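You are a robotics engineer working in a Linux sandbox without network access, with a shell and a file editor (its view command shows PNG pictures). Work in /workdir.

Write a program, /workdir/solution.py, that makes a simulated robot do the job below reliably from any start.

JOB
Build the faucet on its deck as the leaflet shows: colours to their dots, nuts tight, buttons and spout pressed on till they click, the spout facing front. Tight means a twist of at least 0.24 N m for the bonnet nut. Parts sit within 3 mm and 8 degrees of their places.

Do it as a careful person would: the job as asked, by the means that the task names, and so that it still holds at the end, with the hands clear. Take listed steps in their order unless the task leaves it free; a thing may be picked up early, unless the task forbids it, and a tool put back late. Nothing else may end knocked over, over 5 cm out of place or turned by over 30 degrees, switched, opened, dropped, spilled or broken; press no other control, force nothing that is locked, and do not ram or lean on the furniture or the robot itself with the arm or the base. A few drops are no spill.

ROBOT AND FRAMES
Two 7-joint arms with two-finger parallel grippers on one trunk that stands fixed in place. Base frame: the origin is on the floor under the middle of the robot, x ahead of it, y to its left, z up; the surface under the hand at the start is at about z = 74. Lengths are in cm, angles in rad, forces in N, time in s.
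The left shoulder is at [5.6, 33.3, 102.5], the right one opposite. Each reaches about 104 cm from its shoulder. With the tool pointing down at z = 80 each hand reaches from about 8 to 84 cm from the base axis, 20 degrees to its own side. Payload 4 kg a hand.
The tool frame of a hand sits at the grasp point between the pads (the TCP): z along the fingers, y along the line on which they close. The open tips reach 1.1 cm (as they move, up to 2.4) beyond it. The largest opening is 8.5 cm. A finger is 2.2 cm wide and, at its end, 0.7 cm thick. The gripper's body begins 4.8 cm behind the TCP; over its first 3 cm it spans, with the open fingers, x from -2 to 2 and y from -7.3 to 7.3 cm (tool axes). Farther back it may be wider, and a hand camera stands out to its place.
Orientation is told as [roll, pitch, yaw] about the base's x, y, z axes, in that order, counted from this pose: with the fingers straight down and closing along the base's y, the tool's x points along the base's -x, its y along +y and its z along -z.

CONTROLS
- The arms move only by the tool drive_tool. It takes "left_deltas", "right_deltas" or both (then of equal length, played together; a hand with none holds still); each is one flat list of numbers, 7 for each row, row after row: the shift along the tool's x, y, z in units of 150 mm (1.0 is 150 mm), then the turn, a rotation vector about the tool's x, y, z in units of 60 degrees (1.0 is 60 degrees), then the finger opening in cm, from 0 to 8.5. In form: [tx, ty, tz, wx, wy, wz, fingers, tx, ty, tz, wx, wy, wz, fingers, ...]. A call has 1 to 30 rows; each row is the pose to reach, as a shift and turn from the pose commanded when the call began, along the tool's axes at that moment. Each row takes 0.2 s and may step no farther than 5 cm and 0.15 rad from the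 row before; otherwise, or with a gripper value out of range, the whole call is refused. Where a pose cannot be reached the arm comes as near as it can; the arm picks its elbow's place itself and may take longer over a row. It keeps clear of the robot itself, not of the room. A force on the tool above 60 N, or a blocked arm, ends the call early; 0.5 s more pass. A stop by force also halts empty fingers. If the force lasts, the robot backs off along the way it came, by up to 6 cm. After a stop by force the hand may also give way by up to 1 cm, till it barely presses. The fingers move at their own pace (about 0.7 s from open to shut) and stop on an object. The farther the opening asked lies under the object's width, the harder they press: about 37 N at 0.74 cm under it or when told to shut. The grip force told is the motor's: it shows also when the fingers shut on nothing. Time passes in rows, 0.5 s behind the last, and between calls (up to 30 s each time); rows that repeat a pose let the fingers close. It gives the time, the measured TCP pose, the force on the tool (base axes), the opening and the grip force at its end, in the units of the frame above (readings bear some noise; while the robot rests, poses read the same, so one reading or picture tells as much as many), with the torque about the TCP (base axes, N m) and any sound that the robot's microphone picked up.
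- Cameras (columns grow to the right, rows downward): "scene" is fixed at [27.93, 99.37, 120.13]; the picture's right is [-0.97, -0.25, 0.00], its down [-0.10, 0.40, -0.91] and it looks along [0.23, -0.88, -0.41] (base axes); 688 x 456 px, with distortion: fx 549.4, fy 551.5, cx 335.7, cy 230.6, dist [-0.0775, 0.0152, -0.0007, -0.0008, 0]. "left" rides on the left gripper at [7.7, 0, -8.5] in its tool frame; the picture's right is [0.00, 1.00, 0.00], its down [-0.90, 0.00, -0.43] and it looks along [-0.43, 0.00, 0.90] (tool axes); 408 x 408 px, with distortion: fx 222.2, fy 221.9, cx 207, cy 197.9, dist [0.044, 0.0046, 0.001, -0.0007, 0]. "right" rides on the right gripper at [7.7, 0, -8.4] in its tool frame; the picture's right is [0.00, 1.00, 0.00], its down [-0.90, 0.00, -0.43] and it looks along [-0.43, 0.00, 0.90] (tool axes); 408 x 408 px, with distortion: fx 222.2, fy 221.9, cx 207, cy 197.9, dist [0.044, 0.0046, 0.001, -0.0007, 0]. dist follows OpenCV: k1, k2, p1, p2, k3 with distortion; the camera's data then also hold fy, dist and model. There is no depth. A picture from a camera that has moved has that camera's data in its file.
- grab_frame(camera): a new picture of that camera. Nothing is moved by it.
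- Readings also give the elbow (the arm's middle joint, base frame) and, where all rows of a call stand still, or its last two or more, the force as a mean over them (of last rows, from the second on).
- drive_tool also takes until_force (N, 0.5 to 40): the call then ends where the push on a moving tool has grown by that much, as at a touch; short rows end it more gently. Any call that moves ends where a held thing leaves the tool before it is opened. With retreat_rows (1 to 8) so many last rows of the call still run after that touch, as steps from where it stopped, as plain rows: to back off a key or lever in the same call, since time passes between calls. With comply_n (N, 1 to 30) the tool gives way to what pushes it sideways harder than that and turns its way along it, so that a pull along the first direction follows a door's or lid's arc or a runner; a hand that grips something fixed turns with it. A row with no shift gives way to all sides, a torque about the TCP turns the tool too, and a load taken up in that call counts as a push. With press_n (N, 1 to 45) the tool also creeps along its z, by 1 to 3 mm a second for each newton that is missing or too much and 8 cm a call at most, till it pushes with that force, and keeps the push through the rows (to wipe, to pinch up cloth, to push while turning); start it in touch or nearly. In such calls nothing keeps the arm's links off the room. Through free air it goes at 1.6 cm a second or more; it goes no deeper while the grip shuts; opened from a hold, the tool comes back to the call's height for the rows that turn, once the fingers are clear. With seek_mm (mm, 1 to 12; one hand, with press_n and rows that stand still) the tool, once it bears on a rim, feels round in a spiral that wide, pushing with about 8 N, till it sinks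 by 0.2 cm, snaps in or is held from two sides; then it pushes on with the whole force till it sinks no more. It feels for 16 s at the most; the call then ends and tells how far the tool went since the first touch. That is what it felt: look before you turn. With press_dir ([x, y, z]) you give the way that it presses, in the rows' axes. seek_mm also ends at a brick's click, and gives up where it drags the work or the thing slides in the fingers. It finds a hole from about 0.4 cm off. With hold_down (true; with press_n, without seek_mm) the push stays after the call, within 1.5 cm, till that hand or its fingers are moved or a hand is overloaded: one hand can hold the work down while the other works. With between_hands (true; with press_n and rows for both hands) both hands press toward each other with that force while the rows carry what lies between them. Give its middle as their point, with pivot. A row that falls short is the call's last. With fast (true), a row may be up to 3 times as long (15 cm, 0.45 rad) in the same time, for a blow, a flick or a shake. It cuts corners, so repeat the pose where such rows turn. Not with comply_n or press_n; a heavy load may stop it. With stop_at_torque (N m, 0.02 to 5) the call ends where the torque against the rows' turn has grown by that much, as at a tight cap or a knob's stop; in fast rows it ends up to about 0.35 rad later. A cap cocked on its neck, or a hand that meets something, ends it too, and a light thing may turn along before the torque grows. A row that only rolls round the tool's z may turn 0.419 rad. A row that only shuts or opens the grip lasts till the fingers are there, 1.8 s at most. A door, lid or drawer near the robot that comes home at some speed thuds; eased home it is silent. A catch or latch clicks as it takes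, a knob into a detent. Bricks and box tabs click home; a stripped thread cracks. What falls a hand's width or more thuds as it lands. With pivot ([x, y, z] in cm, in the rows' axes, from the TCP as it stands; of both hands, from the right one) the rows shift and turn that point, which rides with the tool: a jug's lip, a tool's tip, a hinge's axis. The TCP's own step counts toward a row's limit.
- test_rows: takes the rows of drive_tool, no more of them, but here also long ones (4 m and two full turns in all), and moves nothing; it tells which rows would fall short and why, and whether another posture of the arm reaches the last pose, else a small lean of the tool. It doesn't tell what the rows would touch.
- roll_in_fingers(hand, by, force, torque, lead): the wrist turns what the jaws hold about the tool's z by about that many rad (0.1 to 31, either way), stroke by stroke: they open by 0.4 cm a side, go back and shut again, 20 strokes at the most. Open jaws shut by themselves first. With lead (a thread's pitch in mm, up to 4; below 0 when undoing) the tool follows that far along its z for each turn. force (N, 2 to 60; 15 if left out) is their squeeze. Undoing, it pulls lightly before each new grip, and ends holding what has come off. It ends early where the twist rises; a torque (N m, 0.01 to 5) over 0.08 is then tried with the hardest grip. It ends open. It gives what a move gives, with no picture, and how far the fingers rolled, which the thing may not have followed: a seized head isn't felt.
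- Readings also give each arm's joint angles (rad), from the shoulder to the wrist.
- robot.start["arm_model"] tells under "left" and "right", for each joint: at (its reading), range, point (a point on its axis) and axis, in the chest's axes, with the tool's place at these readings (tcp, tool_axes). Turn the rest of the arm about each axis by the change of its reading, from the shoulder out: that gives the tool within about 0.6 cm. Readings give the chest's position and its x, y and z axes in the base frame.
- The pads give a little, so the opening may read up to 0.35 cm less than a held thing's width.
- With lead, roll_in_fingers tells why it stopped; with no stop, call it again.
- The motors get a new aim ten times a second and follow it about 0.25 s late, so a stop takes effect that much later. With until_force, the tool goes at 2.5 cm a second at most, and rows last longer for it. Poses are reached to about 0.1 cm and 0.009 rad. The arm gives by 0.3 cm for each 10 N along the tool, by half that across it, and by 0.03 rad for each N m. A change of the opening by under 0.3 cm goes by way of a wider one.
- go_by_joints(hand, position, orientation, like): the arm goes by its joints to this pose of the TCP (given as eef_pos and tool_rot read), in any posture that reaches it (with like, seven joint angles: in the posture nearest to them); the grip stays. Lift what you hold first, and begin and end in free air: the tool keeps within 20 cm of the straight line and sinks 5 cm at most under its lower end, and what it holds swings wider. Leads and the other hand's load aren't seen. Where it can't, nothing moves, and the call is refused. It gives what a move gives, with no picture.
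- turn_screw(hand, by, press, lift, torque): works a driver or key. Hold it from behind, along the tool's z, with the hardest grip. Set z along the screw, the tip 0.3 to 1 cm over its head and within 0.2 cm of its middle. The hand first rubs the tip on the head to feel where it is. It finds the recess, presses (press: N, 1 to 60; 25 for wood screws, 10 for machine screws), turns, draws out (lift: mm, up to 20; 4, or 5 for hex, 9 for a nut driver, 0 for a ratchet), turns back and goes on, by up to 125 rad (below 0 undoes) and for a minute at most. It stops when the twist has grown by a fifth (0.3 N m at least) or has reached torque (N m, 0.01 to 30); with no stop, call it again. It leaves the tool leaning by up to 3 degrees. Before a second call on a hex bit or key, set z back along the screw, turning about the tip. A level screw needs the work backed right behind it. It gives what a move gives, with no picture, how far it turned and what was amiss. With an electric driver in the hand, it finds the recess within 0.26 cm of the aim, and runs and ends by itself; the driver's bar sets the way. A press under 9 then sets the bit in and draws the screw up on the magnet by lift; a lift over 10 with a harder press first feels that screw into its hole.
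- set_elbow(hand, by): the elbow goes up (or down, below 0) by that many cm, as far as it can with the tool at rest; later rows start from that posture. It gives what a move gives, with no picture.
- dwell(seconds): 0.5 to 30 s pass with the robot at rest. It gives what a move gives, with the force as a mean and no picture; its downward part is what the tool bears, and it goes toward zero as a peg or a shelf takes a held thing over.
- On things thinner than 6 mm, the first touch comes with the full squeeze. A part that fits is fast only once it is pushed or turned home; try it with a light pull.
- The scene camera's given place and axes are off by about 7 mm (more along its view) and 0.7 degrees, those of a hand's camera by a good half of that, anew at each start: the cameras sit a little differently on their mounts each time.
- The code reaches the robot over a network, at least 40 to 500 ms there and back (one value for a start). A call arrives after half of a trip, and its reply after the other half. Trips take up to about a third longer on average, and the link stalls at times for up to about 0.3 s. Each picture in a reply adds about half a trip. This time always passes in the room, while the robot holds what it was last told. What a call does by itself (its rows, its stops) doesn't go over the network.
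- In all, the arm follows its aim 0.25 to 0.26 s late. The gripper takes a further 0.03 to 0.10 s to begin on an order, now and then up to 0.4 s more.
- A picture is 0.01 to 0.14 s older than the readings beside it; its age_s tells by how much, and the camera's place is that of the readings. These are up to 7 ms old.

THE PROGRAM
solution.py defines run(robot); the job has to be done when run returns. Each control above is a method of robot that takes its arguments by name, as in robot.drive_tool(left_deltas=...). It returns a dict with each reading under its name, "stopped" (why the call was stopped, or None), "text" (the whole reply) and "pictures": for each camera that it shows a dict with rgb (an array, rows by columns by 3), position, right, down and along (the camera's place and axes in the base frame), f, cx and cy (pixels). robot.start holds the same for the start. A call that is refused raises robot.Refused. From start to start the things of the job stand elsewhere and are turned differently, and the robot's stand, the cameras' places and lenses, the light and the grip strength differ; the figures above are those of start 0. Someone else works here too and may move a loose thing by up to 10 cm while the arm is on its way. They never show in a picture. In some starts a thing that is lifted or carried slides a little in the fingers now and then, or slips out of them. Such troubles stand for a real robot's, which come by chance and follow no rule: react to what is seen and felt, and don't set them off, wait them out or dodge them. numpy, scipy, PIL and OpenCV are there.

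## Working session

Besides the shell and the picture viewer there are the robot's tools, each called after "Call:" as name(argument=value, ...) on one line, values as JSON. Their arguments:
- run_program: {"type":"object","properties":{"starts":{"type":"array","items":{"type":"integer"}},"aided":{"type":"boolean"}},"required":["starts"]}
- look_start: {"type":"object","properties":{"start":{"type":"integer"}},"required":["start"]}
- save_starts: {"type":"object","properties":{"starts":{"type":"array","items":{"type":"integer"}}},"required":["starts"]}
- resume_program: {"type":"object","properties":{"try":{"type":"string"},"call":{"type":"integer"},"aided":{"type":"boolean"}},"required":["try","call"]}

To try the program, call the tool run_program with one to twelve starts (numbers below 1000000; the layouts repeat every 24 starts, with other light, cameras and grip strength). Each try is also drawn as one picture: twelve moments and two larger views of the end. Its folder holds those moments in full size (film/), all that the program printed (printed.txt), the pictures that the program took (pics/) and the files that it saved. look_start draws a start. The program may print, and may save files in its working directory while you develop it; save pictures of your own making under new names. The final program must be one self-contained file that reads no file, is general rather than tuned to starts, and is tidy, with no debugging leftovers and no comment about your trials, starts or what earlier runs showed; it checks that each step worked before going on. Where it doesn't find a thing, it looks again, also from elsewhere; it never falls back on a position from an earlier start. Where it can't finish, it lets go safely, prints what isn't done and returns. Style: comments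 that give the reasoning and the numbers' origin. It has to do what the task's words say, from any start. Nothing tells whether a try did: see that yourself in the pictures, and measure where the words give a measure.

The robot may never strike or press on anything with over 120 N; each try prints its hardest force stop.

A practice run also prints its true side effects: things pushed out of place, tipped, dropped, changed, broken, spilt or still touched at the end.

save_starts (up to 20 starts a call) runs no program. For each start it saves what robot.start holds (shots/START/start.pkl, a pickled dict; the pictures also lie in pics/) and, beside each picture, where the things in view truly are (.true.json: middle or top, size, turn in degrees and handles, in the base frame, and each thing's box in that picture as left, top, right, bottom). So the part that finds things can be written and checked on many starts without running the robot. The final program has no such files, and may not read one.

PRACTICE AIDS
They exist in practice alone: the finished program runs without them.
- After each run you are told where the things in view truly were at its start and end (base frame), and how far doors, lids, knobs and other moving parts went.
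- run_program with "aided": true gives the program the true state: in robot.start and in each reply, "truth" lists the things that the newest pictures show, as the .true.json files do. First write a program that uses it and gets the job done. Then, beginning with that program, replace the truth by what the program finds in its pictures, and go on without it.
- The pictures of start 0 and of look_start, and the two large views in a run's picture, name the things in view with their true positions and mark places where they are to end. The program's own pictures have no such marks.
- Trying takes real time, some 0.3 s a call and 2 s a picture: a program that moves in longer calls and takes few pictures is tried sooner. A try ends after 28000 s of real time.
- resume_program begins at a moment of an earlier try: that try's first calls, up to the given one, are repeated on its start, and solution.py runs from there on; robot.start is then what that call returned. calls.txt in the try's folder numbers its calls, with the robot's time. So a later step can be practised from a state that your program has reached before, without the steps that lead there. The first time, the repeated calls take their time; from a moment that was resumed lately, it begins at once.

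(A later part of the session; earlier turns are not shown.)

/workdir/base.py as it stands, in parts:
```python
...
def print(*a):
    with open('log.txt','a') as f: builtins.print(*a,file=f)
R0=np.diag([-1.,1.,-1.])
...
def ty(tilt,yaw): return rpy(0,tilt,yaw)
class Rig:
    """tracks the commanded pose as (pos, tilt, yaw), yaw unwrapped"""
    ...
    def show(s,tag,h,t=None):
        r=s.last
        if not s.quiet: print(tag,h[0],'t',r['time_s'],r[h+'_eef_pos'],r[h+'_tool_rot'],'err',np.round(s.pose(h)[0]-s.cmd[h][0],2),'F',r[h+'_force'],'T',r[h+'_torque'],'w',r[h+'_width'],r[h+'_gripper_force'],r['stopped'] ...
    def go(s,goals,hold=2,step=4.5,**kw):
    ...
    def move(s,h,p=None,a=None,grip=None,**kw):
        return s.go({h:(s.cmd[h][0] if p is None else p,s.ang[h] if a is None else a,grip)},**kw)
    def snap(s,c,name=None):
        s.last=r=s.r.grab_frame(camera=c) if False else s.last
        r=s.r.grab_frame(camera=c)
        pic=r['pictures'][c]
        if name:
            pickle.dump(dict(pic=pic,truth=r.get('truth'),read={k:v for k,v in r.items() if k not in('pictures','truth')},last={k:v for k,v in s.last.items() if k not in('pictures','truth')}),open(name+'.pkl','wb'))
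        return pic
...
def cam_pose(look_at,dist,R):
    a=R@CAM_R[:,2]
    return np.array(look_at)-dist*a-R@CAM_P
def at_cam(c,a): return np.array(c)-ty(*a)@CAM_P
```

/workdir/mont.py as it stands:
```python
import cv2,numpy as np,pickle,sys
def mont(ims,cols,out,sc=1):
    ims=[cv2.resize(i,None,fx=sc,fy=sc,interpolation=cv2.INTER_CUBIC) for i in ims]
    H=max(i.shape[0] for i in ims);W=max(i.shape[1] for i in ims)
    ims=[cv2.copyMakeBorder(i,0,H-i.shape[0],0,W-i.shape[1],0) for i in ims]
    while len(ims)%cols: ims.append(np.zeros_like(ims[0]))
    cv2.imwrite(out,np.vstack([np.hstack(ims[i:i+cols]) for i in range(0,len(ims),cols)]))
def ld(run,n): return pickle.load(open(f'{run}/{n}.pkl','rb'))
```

Call:
run_program(starts=[0,4,14,19], aided=true)

```text
start 0: the program crashed; ended at 3 s after 2 calls; force stops 0; side effects: none; picture: runs/007_start0/film.png
truly, at the start (base frame, cm): faucet display deck middle [54.9, -1.8, 78.7], turned -90.0 degrees; base gasket middle [65.1, 13.9, 75.6], turned -88.0 degrees; base gasket middle [65.4, 5.1, 75.6], turned -88.0 degrees; base gasket middle [65.7, -3.7, 75.6], turned -88.0 degrees; red cartridge middle [38.5, 15.4, 77.6], turned 116.0 degrees; valve cover middle [53.8, 53.8, 76.3], turned -70.0 degrees; cross handle middle [70.5, -25.0, 75.0], turned -90.0 degrees; blue cartridge middle [68.1, 24.3, 77.6], turned -55.0 degrees; valve cover middle [81.7, 30.5, 76.3], turned -52.0 degrees; cross handle middle [76.1, -37.2, 75.0], turned -16.0 degrees; spout flange middle [61.9, -25.5, 74.7], turned -95.0 degrees; swivel bush middle [68.9, -15.9, 75.0], turned 102.0 degrees; sprayer collar middle [42.1, -24.9, 75.5], turned -77.0 degrees; side sprayer middle [37.4, -10.2, 79.4], turned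 -65.0 degrees; bonnet nut middle [66.5, 35.6, 74.8], turned 73.0 degrees; red index button middle [56.9, 41.8, 74.7], turned 90.0 degrees
truly, at the end (base frame, cm): faucet display deck middle [54.9, -1.8, 78.7], turned -90.0 degrees; base gasket middle [65.1, 13.9, 75.6], turned -88.0 degrees; base gasket middle [65.4, 5.1, 75.6], turned -88.0 degrees; base gasket middle [65.7, -3.7, 75.6], turned -88.0 degrees; red cartridge middle [38.5, 15.4, 77.6], turned 116.0 degrees; valve cover middle [53.8, 53.8, 76.3], turned -70.0 degrees; cross handle middle [70.5, -25.0, 75.0], turned -90.0 degrees; blue cartridge middle [68.1, 24.3, 77.6], turned -55.0 degrees; valve cover middle [81.7, 30.5, 76.3], turned -52.0 degrees; cross handle middle [76.1, -37.2, 75.0], turned -16.0 degrees; spout flange middle [61.9, -25.5, 74.7], turned -95.0 degrees; swivel bush middle [68.9, -15.9, 75.0], turned 102.0 degrees; sprayer collar middle [42.1, -24.9, 75.5], turned -77.0 degrees; side sprayer middle [37.4, -10.2, 79.4], turned -65.0 degrees; bonnet nut middle [66.5, 35.6, 74.8], turned 73.0 degrees; red index button middle [56.9, 41.8, 74.7], turned 90.0 degrees
Traceback (most recent call last):
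  File "solution.py", line 13, in run
    g.go({'left':(at_cam([x,yl,110],A),A,0),'right':(at_cam([x,yr,110],A),A,0)})
    ~~~~^^^^^^^^^^^^^^^^^^^^^^^^^^^^^^^^^^^^^^^^^^^^^^^^^^^^^^^^^^^^^^^^^^^^^^^^
  File "/workdir/base.py", line 34, in go
    s.last=r=s.r.drive_tool(**args,**kw)
             ~~~~~~~~~~~~~~^^^^^^^^^^^^^
Refused: row 1 steps farther than a row can; nothing moved

start 4: the program crashed; ended at 4 s after 2 calls; force stops 0; side effects: none; picture: runs/007_start4/film.png
truly, at the start (base frame, cm): faucet display deck middle [56.8, -11.8, 78.7], turned -89.0 degrees; base gasket middle [69.0, 0.5, 75.6], turned -91.0 degrees; base gasket middle [68.8, -8.3, 75.6], turned -91.0 degrees; base gasket middle [68.6, -17.1, 75.6], turned -91.0 degrees; red cartridge middle [47.2, 4.7, 77.6], turned -132.0 degrees; valve cover middle [64.9, 42.8, 76.3], turned -159.0 degrees; blue cartridge middle [44.5, 28.0, 77.6], turned 31.0 degrees; valve cover middle [73.0, 18.6, 76.3], turned -97.0 degrees; spout flange middle [38.5, -26.9, 74.7], turned -22.0 degrees; swivel bush middle [45.0, -41.1, 75.0], turned 19.0 degrees; sprayer collar middle [67.9, -30.6, 75.5], turned -133.0 degrees; side sprayer middle [47.4, -60.2, 79.4], turned 42.0 degrees; bonnet nut middle [62.1, 26.0, 74.8], turned 69.0 degrees; red index button middle [69.9, 26.7, 74.7], turned 73.0 degrees; bonnet nut middle [63.6, 10.8, 74.8], turned -156.0 degrees; blue index button middle [51.7, 31.6, 74.7], turned 103.0 degrees
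truly, at the end (base frame, cm): faucet display deck middle [56.8, -11.8, 78.7], turned -89.0 degrees; base gasket middle [69.0, 0.5, 75.6], turned -91.0 degrees; base gasket middle [68.8, -8.3, 75.6], turned -91.0 degrees; base gasket middle [68.6, -17.1, 75.6], turned -91.0 degrees; red cartridge middle [47.2, 4.7, 77.6], turned -132.0 degrees; valve cover middle [64.9, 42.8, 76.3], turned -159.0 degrees; cross handle middle [82.2, -50.5, 75.0], turned 148.0 degrees; blue cartridge middle [44.5, 28.0, 77.6], turned 31.0 degrees; valve cover middle [73.0, 18.6, 76.3], turned -97.0 degrees; cross handle middle [74.5, -40.7, 75.0], turned -6.0 degrees; spout flange middle [38.5, -26.9, 74.7], turned -22.0 degrees; swivel bush middle [45.0, -41.1, 75.0], turned 19.0 degrees; sprayer collar middle [67.9, -30.6, 75.5], turned -133.0 degrees; side sprayer middle [47.4, -60.2, 79.4], turned 42.0 degrees; bonnet nut middle [62.1, 26.0, 74.8], turned 69.0 degrees; red index button middle [69.9, 26.7, 74.7], turned 73.0 degrees
Traceback (most recent call last):
  File "solution.py", line 13, in run
    g.go({'left':(at_cam([x,yl,110],A),A,0),'right':(at_cam([x,yr,110],A),A,0)})
    ~~~~^^^^^^^^^^^^^^^^^^^^^^^^^^^^^^^^^^^^^^^^^^^^^^^^^^^^^^^^^^^^^^^^^^^^^^^^
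  File "/workdir/base.py", line 34, in go
    s.last=r=s.r.drive_tool(**args,**kw)
             ~~~~~~~~~~~~~~^^^^^^^^^^^^^
Refused: row 1 steps farther than a row can; nothing moved

start 14: the program crashed; ended at 3 s after 2 calls; force stops 0; side effects: none; picture: runs/007_start14/film.png
truly, at the start (base frame, cm): faucet display deck middle [58.3, -18.0, 78.7], turned -91.0 degrees; base gasket middle [69.8, -13.2, 75.6], turned -90.0 degrees; base gasket middle [69.8, -22.0, 75.6], turned -90.0 degrees; base gasket middle [69.9, -30.8, 75.6], turned -90.0 degrees; red cartridge middle [72.0, 7.7, 77.6], turned -61.0 degrees; valve cover middle [35.7, -7.6, 76.3], turned -90.0 degrees; cross handle middle [34.5, -46.2, 75.0], turned -38.0 degrees; blue cartridge middle [43.1, -10.3, 77.6], turned 19.0 degrees; valve cover middle [81.8, 15.8, 76.3], turned -94.0 degrees; cross handle middle [70.2, -46.3, 75.0], turned 12.0 degrees; spout flange middle [81.1, -46.0, 74.7], turned -121.0 degrees; swivel bush middle [73.8, -37.9, 75.0], turned 155.0 degrees; sprayer collar middle [46.4, -24.4, 75.5], turned -8.0 degrees; side sprayer middle [69.9, -71.5, 79.4], turned 92.0 degrees; bonnet nut middle [65.8, 11.5, 74.8], turned 111.0 degrees; red index button middle [69.1, 23.0, 74.7], turned 81.0 degrees
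truly, at the end (base frame, cm): faucet display deck middle [58.3, -18.0, 78.7], turned -91.0 degrees; base gasket middle [69.8, -13.2, 75.6], turned -90.0 degrees; base gasket middle [69.8, -22.0, 75.6], turned -90.0 degrees; base gasket middle [69.9, -30.8, 75.6], turned -90.0 degrees; red cartridge middle [72.0, 7.7, 77.6], turned -61.0 degrees; valve cover middle [35.7, -7.6, 76.3], turned -90.0 degrees; cross handle middle [34.5, -46.2, 75.0], turned -38.0 degrees; blue cartridge middle [43.1, -10.3, 77.6], turned 19.0 degrees; valve cover middle [81.8, 15.8, 76.3], turned -94.0 degrees; cross handle middle [70.2, -46.3, 75.0], turned 12.0 degrees; spout flange middle [81.1, -46.0, 74.7], turned -121.0 degrees; swivel bush middle [73.8, -37.9, 75.0], turned 155.0 degrees; sprayer collar middle [46.4, -24.4, 75.5], turned -8.0 degrees; side sprayer middle [69.9, -71.5, 79.4], turned 92.0 degrees; bonnet nut middle [65.8, 11.5, 74.8], turned 111.0 degrees; red index button middle [69.1, 23.0, 74.7], turned 81.0 degrees
Traceback (most recent call last):
  File "solution.py", line 13, in run
    g.go({'left':(at_cam([x,yl,110],A),A,0),'right':(at_cam([x,yr,110],A),A,0)})
    ~~~~^^^^^^^^^^^^^^^^^^^^^^^^^^^^^^^^^^^^^^^^^^^^^^^^^^^^^^^^^^^^^^^^^^^^^^^^
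  File "/workdir/base.py", line 34, in go
    s.last=r=s.r.drive_tool(**args,**kw)
             ~~~~~~~~~~~~~~^^^^^^^^^^^^^
Refused: row 1 steps farther than a row can; nothing moved

start 19: the program crashed; ended at 39 s after 29 calls; force stops 0; side effects: none; picture: runs/007_start19/film.png
truly, at the start (base frame, cm): faucet display deck middle [59.0, 4.0, 78.7], turned -93.0 degrees; base gasket middle [73.3, 18.1, 75.6], turned -97.0 degrees; base gasket middle [72.2, 9.4, 75.6], turned -97.0 degrees; base gasket middle [71.1, 0.6, 75.6], turned -97.0 degrees; red cartridge middle [69.5, 60.5, 77.6], turned 148.0 degrees; valve cover middle [88.7, 37.7, 76.3], turned 71.0 degrees; cross handle middle [68.1, -22.0, 75.0], turned -153.0 degrees; blue cartridge middle [75.1, 39.3, 77.6], turned -26.0 degrees; valve cover middle [67.6, 52.7, 76.3], turned 88.0 degrees; cross handle middle [42.3, -13.2, 75.0], turned 152.0 degrees; spout flange middle [73.8, -13.1, 74.7], turned 9.0 degrees; swivel bush middle [78.6, -26.7, 75.0], turned 28.0 degrees; sprayer collar middle [88.2, -22.2, 75.5], turned -180.0 degrees; side sprayer middle [82.3, -32.3, 79.4], turned -174.0 degrees; bonnet nut middle [75.7, 31.1, 74.8], turned 135.0 degrees; red index button middle [67.2, 37.0, 74.7], turned 80.0 degrees
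truly, at the end (base frame, cm): faucet display deck middle [59.0, 4.0, 78.7], turned -93.0 degrees; base gasket middle [73.3, 18.1, 75.6], turned -97.0 degrees; base gasket middle [72.2, 9.4, 75.6], turned -97.0 degrees; base gasket middle [71.1, 0.6, 75.6], turned -97.0 degrees; red cartridge middle [69.5, 60.5, 77.6], turned 148.0 degrees; valve cover middle [88.7, 37.7, 76.3], turned 71.0 degrees; cross handle middle [68.1, -22.0, 75.0], turned -153.0 degrees; blue cartridge middle [75.1, 39.3, 77.6], turned -26.0 degrees; valve cover middle [67.6, 52.7, 76.3], turned 88.0 degrees; cross handle middle [42.3, -13.2, 75.0], turned 152.0 degrees; spout flange middle [73.8, -13.1, 74.7], turned 9.0 degrees; swivel bush middle [78.6, -26.7, 75.0], turned 28.0 degrees; sprayer collar middle [88.2, -22.2, 75.5], turned -180.0 degrees; side sprayer middle [82.3, -32.3, 79.4], turned -174.0 degrees; bonnet nut middle [75.7, 31.1, 74.8], turned 135.0 degrees; red index button middle [67.2, 37.0, 74.7], turned 80.0 degrees
Traceback (most recent call last):
  File "solution.py", line 21, in run
    g.move(h,cam_pose(c+[0,dy,0],d,ty(tilt,yaw)),(tilt,yaw))
    ~~~~~~^^^^^^^^^^^^^^^^^^^^^^^^^^^^^^^^^^^^^^^^^^^^^^^^^^
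  File "/workdir/base.py", line 41, in move
    return s.go({h:(s.cmd[h][0] if p is None else p,s.ang[h] if a is None else a,grip)},**kw)
           ~~~~^^^^^^^^^^^^^^^^^^^^^^^^^^^^^^^^^^^^^^^^^^^^^^^^^^^^^^^^^^^^^^^^^^^^^^^^^^^^^^
  File "/workdir/base.py", line 34, in go
    s.last=r=s.r.drive_tool(**args,**kw)
             ~~~~~~~~~~~~~~^^^^^^^^^^^^^
Refused: row 1 steps farther than a row can; nothing moved
```

```bash
cd /workdir; grep wall runs/007*/log.txt; grep -c reach runs/007*/log.txt; cut -c1-100 runs/007_start0/log.txt
```

```text
runs/007_start0/log.txt:wall 18:44:10
runs/007_start14/log.txt:wall 18:44:06
runs/007_start19/log.txt:wall 18:44:07
runs/007_start4/log.txt:wall 18:44:08
runs/007_start0/log.txt:2
runs/007_start14/log.txt:2
runs/007_start19/log.txt:1
runs/007_start4/log.txt:2
wall 18:44:10
drive l t 2.5 [44.53, 30.97, 105.96] [0.0, -0.002, -1.118] err [-0.47  0.97  1.96] F [0.0, 0.5, 0.4]
drive r t 2.5 [43.9, -21.45, 104.75] [0.0, 0.002, -1.231] err [-1.1   8.55  0.75] F [0.5, 0.2, -0.3]
```

```bash
cd /workdir; cat runs/007_start0/log.txt runs/007_start4/log.txt | cut -c 1-60,140-;  cut -c1-110 runs/007_start19/log.txt | head -30; tail -1 runs/007_start19/log.txt
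```

```text
wall 18:44:10
drive l t 2.5 [44.53, 30.97, 105.96] [0.0, -0.002, -1.118] e('left hand out of reach, approached as far as the arm can', 'row 9 (row 9: joint 6, 7 at its end (1 is at the shoulder); short by 0.1 cm and 0.105 rad)')]
drive r t 2.5 [43.9, -21.45, 104.75] [0.0, 0.002, -1.231] er[('left hand out of reach, approached as far as the arm can', 'row 9 (row 9: joint 6, 7 at its end (1 is at the shoulder); short by 0.1 cm and 0.105 rad)')]
wall 18:44:08
drive l t 3.2 [43.29, 23.12, 105.56] [0.007, -0.004, -1.332]None [('left hand out of reach, approached as far as the arm can', 'row 11 (row 11: joint 6, 7 at its end (1 is at the shoulder); short by 0.7 cm and 0.175 rad)')]
drive r t 3.2 [43.69, -23.62, 107.05] [-0.004, 0.002, -1.508e [('left hand out of reach, approached as far as the arm can', 'row 11 (row 11: joint 6, 7 at its end (1 is at the shoulder); short by 0.7 cm and 0.175 rad)')]
wall 18:44:07
drive l t 5.7 [45.04, 29.96, 103.99] [0.0, 0.0, 3.14] err [ 0.04 -0.04 -0.01] F [0.8, 0.4, 0.1] T [0.01, 0.03,
drive r t 5.7 [44.96, -30.05, 104.01] [0.0, -0.003, 3.14] err [-0.04 -0.05  0.01] F [-0.3, -0.4, 1.0] T [-0.02
drive l t 8.3 [32.62, 12.05, 99.11] [0.005, 0.445, -3.14] err [-0.09  0.05  0.1 ] F [-0.3, 0.3, -0.3] T [0.02,
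drive r t 8.3 [32.77, -22.06, 99.07] [0.0, 0.446, 3.14] err [ 0.06 -0.06  0.06] F [-0.6, -0.3, -0.3] T [-0.04,
[0.602, -0.026, -0.382, 2.183, 0.511, 0.789, -1.314] [0.403, -0.227, -0.211, 2.344, 0.332, 0.677, -0.843]
drive l t 11.8 [32.62, 42.07, 98.97] [0.002, 0.445, -3.142] err [-0.09  0.07 -0.04] F [0.1, 0.4, -0.3] T [0.0,
drive r t 11.8 [32.8, -54.68, 99.01] [0.0, 0.445, 3.14] err [ 0.09  0.32 -0.  ] F [0.3, -0.7, -0.3] T [0.01, 0
[0.562, -0.461, 0.749, 2.393, 0.354, 0.675, -0.028] [0.726, -0.513, 1.292, 2.204, 0.361, 0.731, 0.393]
drive l t 15.6 [48.72, 42.0, 99.09] [0.002, 0.445, -3.142] err [0.01 0.   0.08] F [0.2, 0.3, 0.1] T [-0.02, -0
drive r t 15.6 [48.69, -54.81, 99.2] [0.0, 0.445, 3.14] err [-0.02  0.19  0.19] F [0.0, -0.4, -0.4] T [0.02, -
[1.763, -0.199, 1.965, 2.073, 0.141, 0.559, 0.147] [1.548, -0.471, 1.874, 1.911, 0.41, 0.689, 0.187]
drive l t 18.4 [64.47, 41.91, 99.04] [0.002, 0.445, -3.142] err [-0.24 -0.09  0.03] F [0.9, -0.3, 0.9] T [-0.0
drive r t 18.4 [64.79, -54.96, 98.97] [0.0, 0.445, 3.14] err [ 0.08  0.04 -0.04] F [-0.6, 0.0, -0.6] T [0.01, 
[2.367, -0.543, 2.314, 1.609, 0.515, 0.74, -0.199] [2.114, -0.7, 2.175, 1.449, 0.576, 0.853, 0.017]
drive l t 21.9 [64.54, 11.88, 99.01] [0.002, 0.445, 3.142] err [-0.17 -0.12 -0.  ] F [-0.1, -0.4, -0.5] T [0.0
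drive r t 21.9 [64.87, -22.09, 99.12] [0.0, 0.447, 3.14] err [ 0.16 -0.09  0.11] F [0.1, -1.1, 0.4] T [-0.01, 
[3.021, -0.658, 2.246, 1.47, 0.913, 0.99, -1.0] [2.843, -0.543, 2.379, 1.578, 0.707, 0.819, -0.719]
drive l t 24.7 [48.69, 12.03, 98.97] [0.002, 0.447, -3.142] err [-0.02  0.03 -0.04] F [0.6, -0.6, 0.2] T [0.03
drive r t 24.7 [48.74, -22.04, 99.04] [0.0, 0.447, 3.14] err [ 0.03 -0.04  0.03] F [0.4, -0.2, 0.1] T [0.02, -
[2.88, -0.368, 2.056, 1.929, 0.862, 0.866, -1.265] [2.641, -0.161, 2.244, 2.054, 0.496, 0.618, -0.719]
drive r t 28.2 [39.83, -44.97, 103.84] [0.004, 0.002, 3.142] err [-0.17  0.03 -0.16] F [0.3, 0.2, -0.3] T [0.0
drive l t 30.0 [52.17, 8.67, 90.2] [0.001, 0.445, -3.142] err [-0.04  0.17 -0.01] F [-0.6, 0.2, 0.5] T [0.02, 
drive l t 32.3 [58.09, 8.5, 90.33] [0.002, 0.002, 3.141] err [-0.04  0.   -0.03] F [0.5, 0.2, 1.6] T [-0.02, -
drive l t 36.3 [55.46, 17.65, 89.57] [0.005, 0.0, -1.574] err [-0.04 -0.05  0.11] F [0.6, -0.1, -0.3] T [0.02,
drive l t 38.7 [55.68, 14.22, 89.55] [-0.002, 0.286, -1.56] err [0.18 0.86 0.08] F [0.1, 0.1, 0.6] T [0.01, 0.
drive l t 38.7 [55.68, 14.22, 89.55] [-0.002, 0.286, -1.56] err [0.18 0.86 0.08] F [0.1, 0.1, 0.6] T [0.01, 0.03, -0.01] w 0.02 18.5 None [('left hand out of reach, approached as far as the arm can', 'row 3 (row 3: joint 1 at its end (1 is at the shoulder); short by 0.9 cm and 0.07 rad)')]
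```

```bash
cd /workdir; python3 -c "
import pickle,numpy as np
for s in range(24):
    st=pickle.load(open(f'shots/{s}/start.pkl','rb'))
    print(s,end=' ')
    for h in('left','right'):
        m=st['arm_model'][h]
        print(np.round(m['at'],2),int(round(m['axis'][0][2])),int(round(m['axis'][6][2])),np.round(st[h+'_elbow']).astype(int),end=' | ')
    print()
"
```

```text
0 [-0.86  0.51 -1.43  1.55  0.51  1.52  2.57] -1 -1 [ 18  49 140] | [-0.13  0.34 -0.77  1.53  0.24  1.37  2.48] 1 1 [ 19 -35 142] | 
1 [-0.67  0.55 -1.24  1.63  0.53  1.35  2.5 ] -1 -1 [ 22  47 139] | [ 0.12  0.4  -0.6   1.4   0.23  1.41  2.41] 1 1 [ 22 -32 142] | 
2 [-0.19  0.42 -0.68  1.37  0.26  1.44  2.66] -1 -1 [ 22  37 141] | [-0.11  0.58 -0.78  1.4   0.41  1.32  2.46] 1 1 [ 29 -36 138] | 
3 [-0.56  0.47 -1.05  1.6   0.42  1.31  2.59] -1 -1 [ 21  43 140] | [ 0.35  0.45 -0.38  1.41  0.17  1.32  2.41] 1 1 [ 23 -28 140] | 
4 [-0.04  0.24 -0.55  1.54  0.13  1.39  2.62] -1 -1 [ 16  34 143] | [-0.22  0.29 -0.83  1.44  0.21  1.5   2.53] 1 1 [ 17 -36 143] | 
5 [-0.58  0.48 -1.44  1.54  0.48  1.54  2.28] -1 -1 [ 22  44 140] | [-0.17  0.3  -0.8   1.43  0.21  1.5   2.52] 1 1 [ 18 -36 143] | 
6 [-0.62  0.44 -1.16  1.42  0.4   1.53  2.63] -1 -1 [ 20  44 141] | [-0.23  0.53 -0.88  1.38  0.4   1.42  2.51] 1 1 [ 26 -38 139] | 
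7 [ 0.51  0.51  0.93  1.47 -0.41  1.37 -2.7 ] -1 -1 [ 25  23 139] | [ 0.27  0.39 -0.44  1.27  0.16  1.52  2.46] 1 1 [ 21 -29 142] | 
8 [-0.23  0.45 -0.77  1.37  0.31  1.44  2.61] -1 -1 [ 23  38 141] | [-0.69  0.64 -1.43  1.55  0.64  1.5   2.38] 1 1 [ 24 -49 137] | 
9 [-0.45  0.68 -1.29  1.44  0.65  1.5   2.32] -1 -1 [ 29  45 136] | [ 0.18  0.41 -0.53  1.46  0.21  1.33  2.42] 1 1 [ 22 -31 141] | 
10 [-0.46  0.58 -1.2   1.4   0.53  1.52  2.44] -1 -1 [ 26  44 138] | [-0.18  0.57 -0.83  1.42  0.42  1.33  2.47] 1 1 [ 28 -38 138] | 
11 [-0.17  0.36 -0.86  1.51  0.27  1.4   2.44] -1 -1 [ 20  36 142] | [-0.78  0.51 -1.41  1.45  0.5   1.6   2.56] 1 1 [ 20 -48 140] | 
12 [ 0.14  0.28 -0.4   1.51  0.11  1.38  2.59] -1 -1 [ 18  32 143] | [-0.59  0.61 -1.25  1.59  0.58  1.37  2.42] 1 1 [ 25 -47 137] | 
13 [-0.08  0.23 -0.59  1.51  0.13  1.43  2.63] -1 -1 [ 16  34 143] | [ 0.21  0.36 -0.46  1.33  0.16  1.49  2.48] 1 1 [ 20 -31 142] | 
14 [ 0.22  0.35 -0.43  1.32  0.14  1.51  2.5 ] -1 -1 [ 20  31 142] | [-0.71  0.53 -1.36  1.44  0.52  1.58  2.52] 1 1 [ 21 -47 139] | 
15 [-0.38  0.61 -1.01  1.39  0.52  1.42  2.51] -1 -1 [ 28  42 137] | [-0.5   0.54 -1.19  1.4   0.49  1.53  2.49] 1 1 [ 24 -44 139] | 
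16 [-0.05  0.35 -0.73  1.45  0.23  1.43  2.46] -1 -1 [ 20  34 142] | [-0.61  0.35 -1.29  1.53  0.34  1.51  2.45] 1 1 [ 17 -42 142] | 
17 [-0.1   0.38 -0.49  1.46  0.18  1.34  2.74] -1 -1 [ 21  35 142] | [-0.23  0.52 -0.87  1.37  0.39  1.43  2.51] 1 1 [ 26 -38 139] | 
18 [-0.86  0.54 -1.43  1.58  0.53  1.49  2.54] -1 -1 [ 19  50 139] | [ 0.75  0.3  -0.02  1.37  0.01  1.47  2.37] 1 1 [ 15 -25 143] | 
19 [ 0.22  0.35  0.72  1.46 -0.23  1.42 -2.64] -1 -1 [ 21  30 142] | [ 0.49  0.49 -0.22  1.4   0.11  1.26  2.42] 1 1 [ 24 -24 139] | 
20 [-0.84  0.69 -1.63  1.58  0.69  1.6   2.37] -1 -1 [ 22  53 135] | [ 0.07  0.57 -0.56  1.35  0.3   1.3   2.51] 1 1 [ 29 -32 138] | 
21 [-0.98  0.56 -1.54  1.63  0.56  1.5   2.54] -1 -1 [ 17  52 138] | [ 0.3   0.45 -0.43  1.4   0.19  1.33  2.39] 1 1 [ 24 -28 140] | 
22 [ 2.09 -0.73  1.27  1.62  0.7   1.74  2.36] -1 -1 [ 21  56 135] | [ 0.15  0.59 -0.51  1.27  0.28  1.35  2.5 ] 1 1 [ 29 -30 138] | 
23 [-0.43  0.64 -1.29  1.35  0.61  1.58  2.35] -1 -1 [ 28  44 136] | [ 0.12  0.35 -0.55  1.35  0.18  1.49  2.48] 1 1 [ 20 -32 142] | 
```

```bash
cd /workdir; cat >> base.py <<'E'
def canon(g,h,p,a):
    sg=1 if h=='left' else -1
    az=np.arctan2(p[1]-33.3*sg,p[0]-5.6)
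    e=Rot.from_matrix(ty(*a)@R0.T).as_euler('xyz')
    g.last=g.r.go_by_joints(hand=h,position=[float(x) for x in p],orientation=[float(x) for x in e],like=[float(-sg*az),0.4,0,1.5,0,1.2,float(-sg*(a[1]-np.pi-az))])
    g.cmd[h]=(np.array(p,float),ty(*a)); g.ang[h]=np.array(a,float); g.show('joints',h); print(g.last[h+'_joint angles'])
E
cat > solution.py <<'E'
import sys,os
sys.path.insert(0,'/workdir')
from base import *
PI=np.pi
def run(robot):
    t0=time.time(); print('wall',time.strftime('%X'))
    g=Rig(robot)
    deck=[t for t in robot.start['truth'] if 'deck' in t['name']][0]['centre']
    canon(g,'left',[45,36,102],(0,PI)); canon(g,'right',[45,-36,102],(0,PI))
    i=0
    for x,t,yl,yr in [(50,0,46,-58),(68,.445,46,-58),(68,.445,20,-32),(68,.445,None,-6),(50,0,None,-6),(50,0,20,-32)]:
        A=(t,PI)
        goals={'right':(at_cam([x,yr,108],A),A,0),'left':(at_cam([x,yl,108],A),A,0) if yl else ([45,36,100],(0,PI),0)}
        g.go(goals)
        print(g.last['left_joint angles'],g.last['right_joint angles'])
        for h in('left','right') if yl else ['right']: g.snap(h,f'sv{i}_{h}')
        i+=1
    for h,o,sg in(('left','right',1),('right','left',-1)):
        g.move(o,[45,-sg*48,100],(0,PI))
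        c=np.array([deck[0]-3.5,deck[1]+4.5,77.2])
        for i,(dy,d,tilt,yaw) in enumerate([(0,24,0.445,PI),(0,24,0.0,PI),(sg*7,24,0.0,PI-sg*1.7),(sg*7,24,0.35,PI-sg*1.7),(sg*7,24,0.2,PI+sg*1.3),(sg*7,24,0.0,PI+sg*1.3)]):
            g.move(h,cam_pose(c+[0,dy,0],d,ty(tilt,yaw)),(tilt,yaw))
            print(g.last[h+'_joint angles'])
            g.snap(h,f'cal{i}_{h}')
        g.move(h,[45,sg*20,100],(0,PI))
    for k in range(3): g.move('right',hold=1)
    for d in [0.03,0.03,0.05,0.1,-0.1,-0.05,-0.05]:
        g.move('right',g.cmd['right'][0]+[d,d,0],hold=1)
    print('wall',time.strftime('%X'),time.time()-t0)
E
```

```text
(no output)
```

Call:
run_program(starts=[0,19], aided=true)

```text
start 0: the program ran to its end; ended at 98 s after 56 calls; force stops 0; side effects: none; picture: runs/008_start0/film.png
truly, at the start (base frame, cm): faucet display deck middle [54.9, -1.8, 78.7], turned -90.0 degrees; base gasket middle [65.1, 13.9, 75.6], turned -88.0 degrees; base gasket middle [65.4, 5.1, 75.6], turned -88.0 degrees; base gasket middle [65.7, -3.7, 75.6], turned -88.0 degrees; red cartridge middle [38.5, 15.4, 77.6], turned 116.0 degrees; valve cover middle [53.8, 53.8, 76.3], turned -70.0 degrees; cross handle middle [70.5, -25.0, 75.0], turned -90.0 degrees; blue cartridge middle [68.1, 24.3, 77.6], turned -55.0 degrees; valve cover middle [81.7, 30.5, 76.3], turned -52.0 degrees; cross handle middle [76.1, -37.2, 75.0], turned -16.0 degrees; spout flange middle [61.9, -25.5, 74.7], turned -95.0 degrees; swivel bush middle [68.9, -15.9, 75.0], turned 102.0 degrees; sprayer collar middle [42.1, -24.9, 75.5], turned -77.0 degrees; side sprayer middle [37.4, -10.2, 79.4], turned -65.0 degrees; bonnet nut middle [66.5, 35.6, 74.8], turned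 73.0 degrees; red index button middle [56.9, 41.8, 74.7], turned 90.0 degrees
truly, at the end (base frame, cm): faucet display deck middle [54.9, -1.8, 78.7], turned -90.0 degrees; base gasket middle [65.1, 13.9, 75.6], turned -88.0 degrees; base gasket middle [65.4, 5.1, 75.6], turned -88.0 degrees; base gasket middle [65.7, -3.7, 75.6], turned -88.0 degrees; red cartridge middle [38.5, 15.4, 77.6], turned 116.0 degrees; valve cover middle [53.8, 53.8, 76.3], turned -70.0 degrees; cross handle middle [70.5, -25.0, 75.0], turned -90.0 degrees; blue cartridge middle [68.1, 24.3, 77.6], turned -55.0 degrees; valve cover middle [81.7, 30.5, 76.3], turned -52.0 degrees; cross handle middle [76.1, -37.2, 75.0], turned -16.0 degrees; spout flange middle [61.9, -25.5, 74.7], turned -95.0 degrees; swivel bush middle [68.9, -15.9, 75.0], turned 102.0 degrees; sprayer collar middle [42.1, -24.9, 75.5], turned -77.0 degrees; side sprayer middle [37.4, -10.2, 79.4], turned -65.0 degrees; bonnet nut middle [66.5, 35.6, 74.8], turned 73.0 degrees; red index button middle [56.9, 41.8, 74.7], turned 90.0 degrees

start 19: the program ran to its end; ended at 97 s after 56 calls; force stops 0; side effects: none; picture: runs/008_start19/film.png
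truly, at the start (base frame, cm): faucet display deck middle [59.0, 4.0, 78.7], turned -93.0 degrees; base gasket middle [73.3, 18.1, 75.6], turned -97.0 degrees; base gasket middle [72.2, 9.4, 75.6], turned -97.0 degrees; base gasket middle [71.1, 0.6, 75.6], turned -97.0 degrees; red cartridge middle [69.5, 60.5, 77.6], turned 148.0 degrees; valve cover middle [88.7, 37.7, 76.3], turned 71.0 degrees; cross handle middle [68.1, -22.0, 75.0], turned -153.0 degrees; blue cartridge middle [75.1, 39.3, 77.6], turned -26.0 degrees; valve cover middle [67.6, 52.7, 76.3], turned 88.0 degrees; cross handle middle [42.3, -13.2, 75.0], turned 152.0 degrees; spout flange middle [73.8, -13.1, 74.7], turned 9.0 degrees; swivel bush middle [78.6, -26.7, 75.0], turned 28.0 degrees; sprayer collar middle [88.2, -22.2, 75.5], turned -180.0 degrees; side sprayer middle [82.3, -32.3, 79.4], turned -174.0 degrees; bonnet nut middle [75.7, 31.1, 74.8], turned 135.0 degrees; red index button middle [67.2, 37.0, 74.7], turned 80.0 degrees
truly, at the end (base frame, cm): faucet display deck middle [59.0, 4.0, 78.7], turned -93.0 degrees; base gasket middle [73.3, 18.1, 75.6], turned -97.0 degrees; base gasket middle [72.2, 9.4, 75.6], turned -97.0 degrees; base gasket middle [71.1, 0.6, 75.6], turned -97.0 degrees; red cartridge middle [69.5, 60.5, 77.6], turned 148.0 degrees; valve cover middle [88.7, 37.7, 76.3], turned 71.0 degrees; cross handle middle [68.1, -22.0, 75.0], turned -153.0 degrees; blue cartridge middle [75.1, 39.3, 77.6], turned -26.0 degrees; valve cover middle [67.6, 52.7, 76.3], turned 88.0 degrees; cross handle middle [42.3, -13.2, 75.0], turned 152.0 degrees; spout flange middle [73.8, -13.1, 74.7], turned 9.0 degrees; swivel bush middle [78.6, -26.7, 75.0], turned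 28.0 degrees; sprayer collar middle [88.2, -22.2, 75.5], turned -180.0 degrees; side sprayer middle [82.3, -32.3, 79.4], turned -174.0 degrees; bonnet nut middle [75.7, 31.1, 74.8], turned 135.0 degrees; red index button middle [67.2, 37.0, 74.7], turned 80.0 degrees
```

```bash
cd /workdir; grep wall runs/008*/log.txt; grep -c reach runs/008*/log.txt; cut -c1-88 runs/008_start0/log.txt
```

```text
runs/008_start0/log.txt:wall 18:48:04
runs/008_start0/log.txt:wall 18:49:56 112.28624057769775
runs/008_start19/log.txt:wall 18:48:02
runs/008_start19/log.txt:wall 18:49:41 99.1491756439209
runs/008_start0/log.txt:0
runs/008_start19/log.txt:0
wall 18:48:04
joints l t 8.2 [44.99, 36.01, 102.04] [-0.002, -0.004, -3.139] err [-0.01  0.01  0.04] F
[-0.236, 0.239, -0.199, 1.676, 0.052, 1.236, 0.023]
joints r t 16.1 [44.99, -35.99, 102.05] [-0.002, -0.003, -3.14] err [-0.01  0.01  0.05] 
[-0.202, 0.237, -0.154, 1.676, 0.037, 1.237, 0.044]
drive r t 18.3 [42.36, -57.86, 99.44] [-0.002, 0.002, 3.14] err [ 0.06  0.14 -0.06] F [-
drive l t 18.3 [42.22, 46.04, 99.46] [-0.002, -0.005, 3.14] err [-0.08  0.04 -0.04] F [0
[-0.436, 0.244, -0.113, 1.752, 0.033, 1.15, 0.314] [-0.604, 0.36, 0.002, 1.587, -0.003, 
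drive r t 21.6 [64.65, -57.88, 97.1] [0.002, 0.443, -3.138] err [-0.06  0.12  0.09] F [0
drive l t 21.6 [64.76, 46.29, 96.93] [0.0, 0.445, -3.14] err [ 0.05  0.29 -0.08] F [0.8,
[-0.389, 0.492, -0.154, 1.573, -0.068, 0.651, 0.312] [-0.585, 0.585, -0.134, 1.405, -0.1
drive r t 24.9 [64.71, -31.97, 96.9] [0.002, 0.445, -3.14] err [ 0.    0.03 -0.11] F [0.
drive l t 24.9 [64.61, 19.97, 96.82] [0.0, 0.445, -3.14] err [-0.1  -0.03 -0.19] F [-0.4
[0.311, 0.482, 0.049, 1.587, 0.155, 0.651, -0.377] [0.033, 0.445, 0.019, 1.644, 0.0, 0.6
drive r t 28.1 [64.57, -5.98, 96.95] [0.002, 0.443, -3.139] err [-0.14  0.02 -0.06] F [0
drive l t 28.1 [44.81, 35.79, 99.85] [0.0, 0.005, 3.142] err [-0.19 -0.21 -0.15] F [-0.1
[-0.061, 0.239, 0.017, 1.744, -0.003, 1.155, 0.08] [0.635, 0.6, 0.169, 1.375, 0.168, 0.7
drive r t 30.9 [42.27, -6.1, 99.64] [0.002, 0.004, -3.142] err [-0.03 -0.1   0.14] F [-0
drive l t 30.9 [44.82, 35.78, 99.83] [0.0, 0.004, 3.142] err [-0.18 -0.22 -0.17] F [0.6,
[-0.061, 0.239, 0.017, 1.742, -0.003, 1.155, 0.079] [0.667, 0.379, 0.044, 1.548, -0.014,
drive r t 33.7 [42.36, -32.11, 99.62] [0.0, 0.003, 3.141] err [ 0.06 -0.11  0.12] F [-0.
drive l t 33.7 [42.19, 20.05, 99.5] [-0.002, 0.004, 3.142] err [-0.11  0.05  0.  ] F [-0
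[0.255, 0.237, -0.108, 1.761, 0.031, 1.141, -0.372] [0.185, 0.183, 0.195, 1.826, -0.038,
drive r t 36.6 [45.14, -48.07, 99.88] [0.002, 0.003, 3.141] err [ 0.14 -0.07 -0.12] F [0
drive l t 38.8 [48.16, 2.7, 90.28] [-0.004, 0.443, 3.136] err [0.05 0.   0.07] F [0.4, 0
[0.853, 0.471, 0.065, 1.861, 0.553, 0.564, -1.232]
drive l t 41.2 [53.99, 2.78, 90.46] [0.0, 0.0, -3.138] err [-0.04  0.08  0.1 ] F [0.3, -
[0.436, 0.742, -0.237, 1.25, 0.173, 1.169, -0.684]
drive l t 45.5 [51.06, 7.02, 90.33] [0.0, 0.004, 1.442] err [-0.   -0.07 -0.03] F [-0.2,
[0.148, 0.721, -0.656, 1.442, 0.459, 1.131, 0.82]
drive l t 47.7 [51.68, 11.71, 90.41] [-0.002, 0.349, 1.438] err [ 0.02 -0.01 -0.06] F [-
[-0.297, 0.754, -0.89, 1.604, 0.286, 0.916, 1.131]
drive l t 53.9 [51.37, 9.65, 90.53] [0.003, 0.203, -1.841] err [-0.02 -0.02 -0.09] F [-0
[0.78, 0.649, 0.321, 1.45, 0.005, 1.114, -1.819]
drive l t 55.9 [52.06, 12.25, 90.32] [0.002, -0.002, -1.845] err [-0.04  0.01 -0.04] F [
[0.562, 0.595, 0.23, 1.524, -0.152, 1.04, -1.592]
drive l t 59.5 [44.92, 20.05, 100.03] [0.004, 0.003, 3.14] err [-0.08  0.05  0.03] F [-0
drive l t 62.1 [45.03, 48.16, 100.07] [-0.002, 0.0, 3.139] err [0.03 0.16 0.07] F [0.6, 
drive r t 65.7 [47.98, 2.87, 90.08] [-0.002, 0.447, 3.14] err [-0.13  0.17 -0.13] F [0.1
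[1.093, 0.555, 0.293, 1.735, 0.325, 0.597, -1.108]
drive r t 68.1 [54.09, 2.68, 90.37] [-0.002, 0.003, -3.14] err [ 0.06 -0.02  0.01] F [-0
[0.644, 0.798, 0.016, 1.114, -0.012, 1.227, -0.627]
drive r t 72.3 [51.09, -1.66, 90.42] [0.002, -0.002, -1.438] err [0.03 0.03 0.06] F [0.3
[0.387, 0.726, -0.405, 1.328, 0.293, 1.145, 0.881]
drive r t 74.6 [51.7, -6.3, 90.38] [-0.002, 0.353, -1.44] err [ 0.04  0.02 -0.09] F [0.0
[-0.044, 0.695, -0.621, 1.552, 0.059, 0.887, 1.229]
drive r t 80.8 [51.39, -4.29, 90.58] [0.002, 0.199, 1.843] err [-0.   -0.02 -0.04] F [-0
[0.962, 0.749, 0.557, 1.319, -0.188, 1.213, -1.752]
drive r t 82.8 [52.06, -6.78, 90.39] [-0.002, 0.0, 1.845] err [-0.04  0.06  0.03] F [0.2
[0.789, 0.668, 0.473, 1.433, -0.319, 1.115, -1.56]
drive r t 86.4 [45.07, -20.01, 99.98] [-0.005, 0.004, 3.14] err [ 0.07 -0.01 -0.02] F [-
drive r t 87.6 [45.07, -20.0, 99.96] [-0.003, 0.004, 3.138] err [ 0.07  0.   -0.04] F [0
drive r t 88.8 [45.07, -20.0, 99.97] [-0.003, 0.004, 3.138] err [ 0.07  0.   -0.03] F [0
drive r t 90.0 [45.07, -20.0, 99.97] [-0.003, 0.004, 3.138] err [ 0.07  0.   -0.03] F [0
drive r t 91.2 [45.07, -20.0, 99.97] [-0.003, 0.004, 3.138] err [ 0.04 -0.03 -0.03] F [-
drive r t 92.4 [45.07, -20.0, 99.97] [-0.003, 0.004, 3.138] err [ 0.01 -0.06 -0.03] F [0
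drive r t 93.5 [45.17, -19.85, 99.95] [-0.003, 0.004, 3.138] err [ 0.06  0.04 -0.05] F [
drive r t 94.7 [45.21, -19.76, 99.95] [-0.003, 0.004, 3.138] err [ 0.    0.03 -0.05] F [
drive r t 95.9 [45.18, -19.88, 99.96] [-0.003, 0.004, 3.138] err [ 0.07  0.01 -0.04] F [
drive r t 97.1 [45.06, -19.9, 99.95] [-0.003, 0.004, 3.138] err [ 0.    0.04 -0.05] F [-
drive r t 98.3 [45.1, -20.0, 99.97] [-0.003, 0.004, 3.138] err [ 0.09 -0.01 -0.03] F [-0
wall 18:49:56 112.28624057769775
```

```bash
cd /workdir; python3 -c "
from mont import *
import glob,os
r='runs/008_start19'
f=lambda n: np.ascontiguousarray(ld(r,n)['pic']['rgb'][:,:,::-1])
ns=['sv1_left','sv2_left','sv3_right','sv2_right','sv0_left','sv5_left','sv4_right','sv5_right']+['cal%d_left'%i for i in (0,1,2,4)]
mont([f(n) for n in ns],4,'v/a.png',1)
print(ld(r,'sv1_left')['read'])
"
```

```text
{'stopped': None, 'text': 'taken', 'taken': ''}
```

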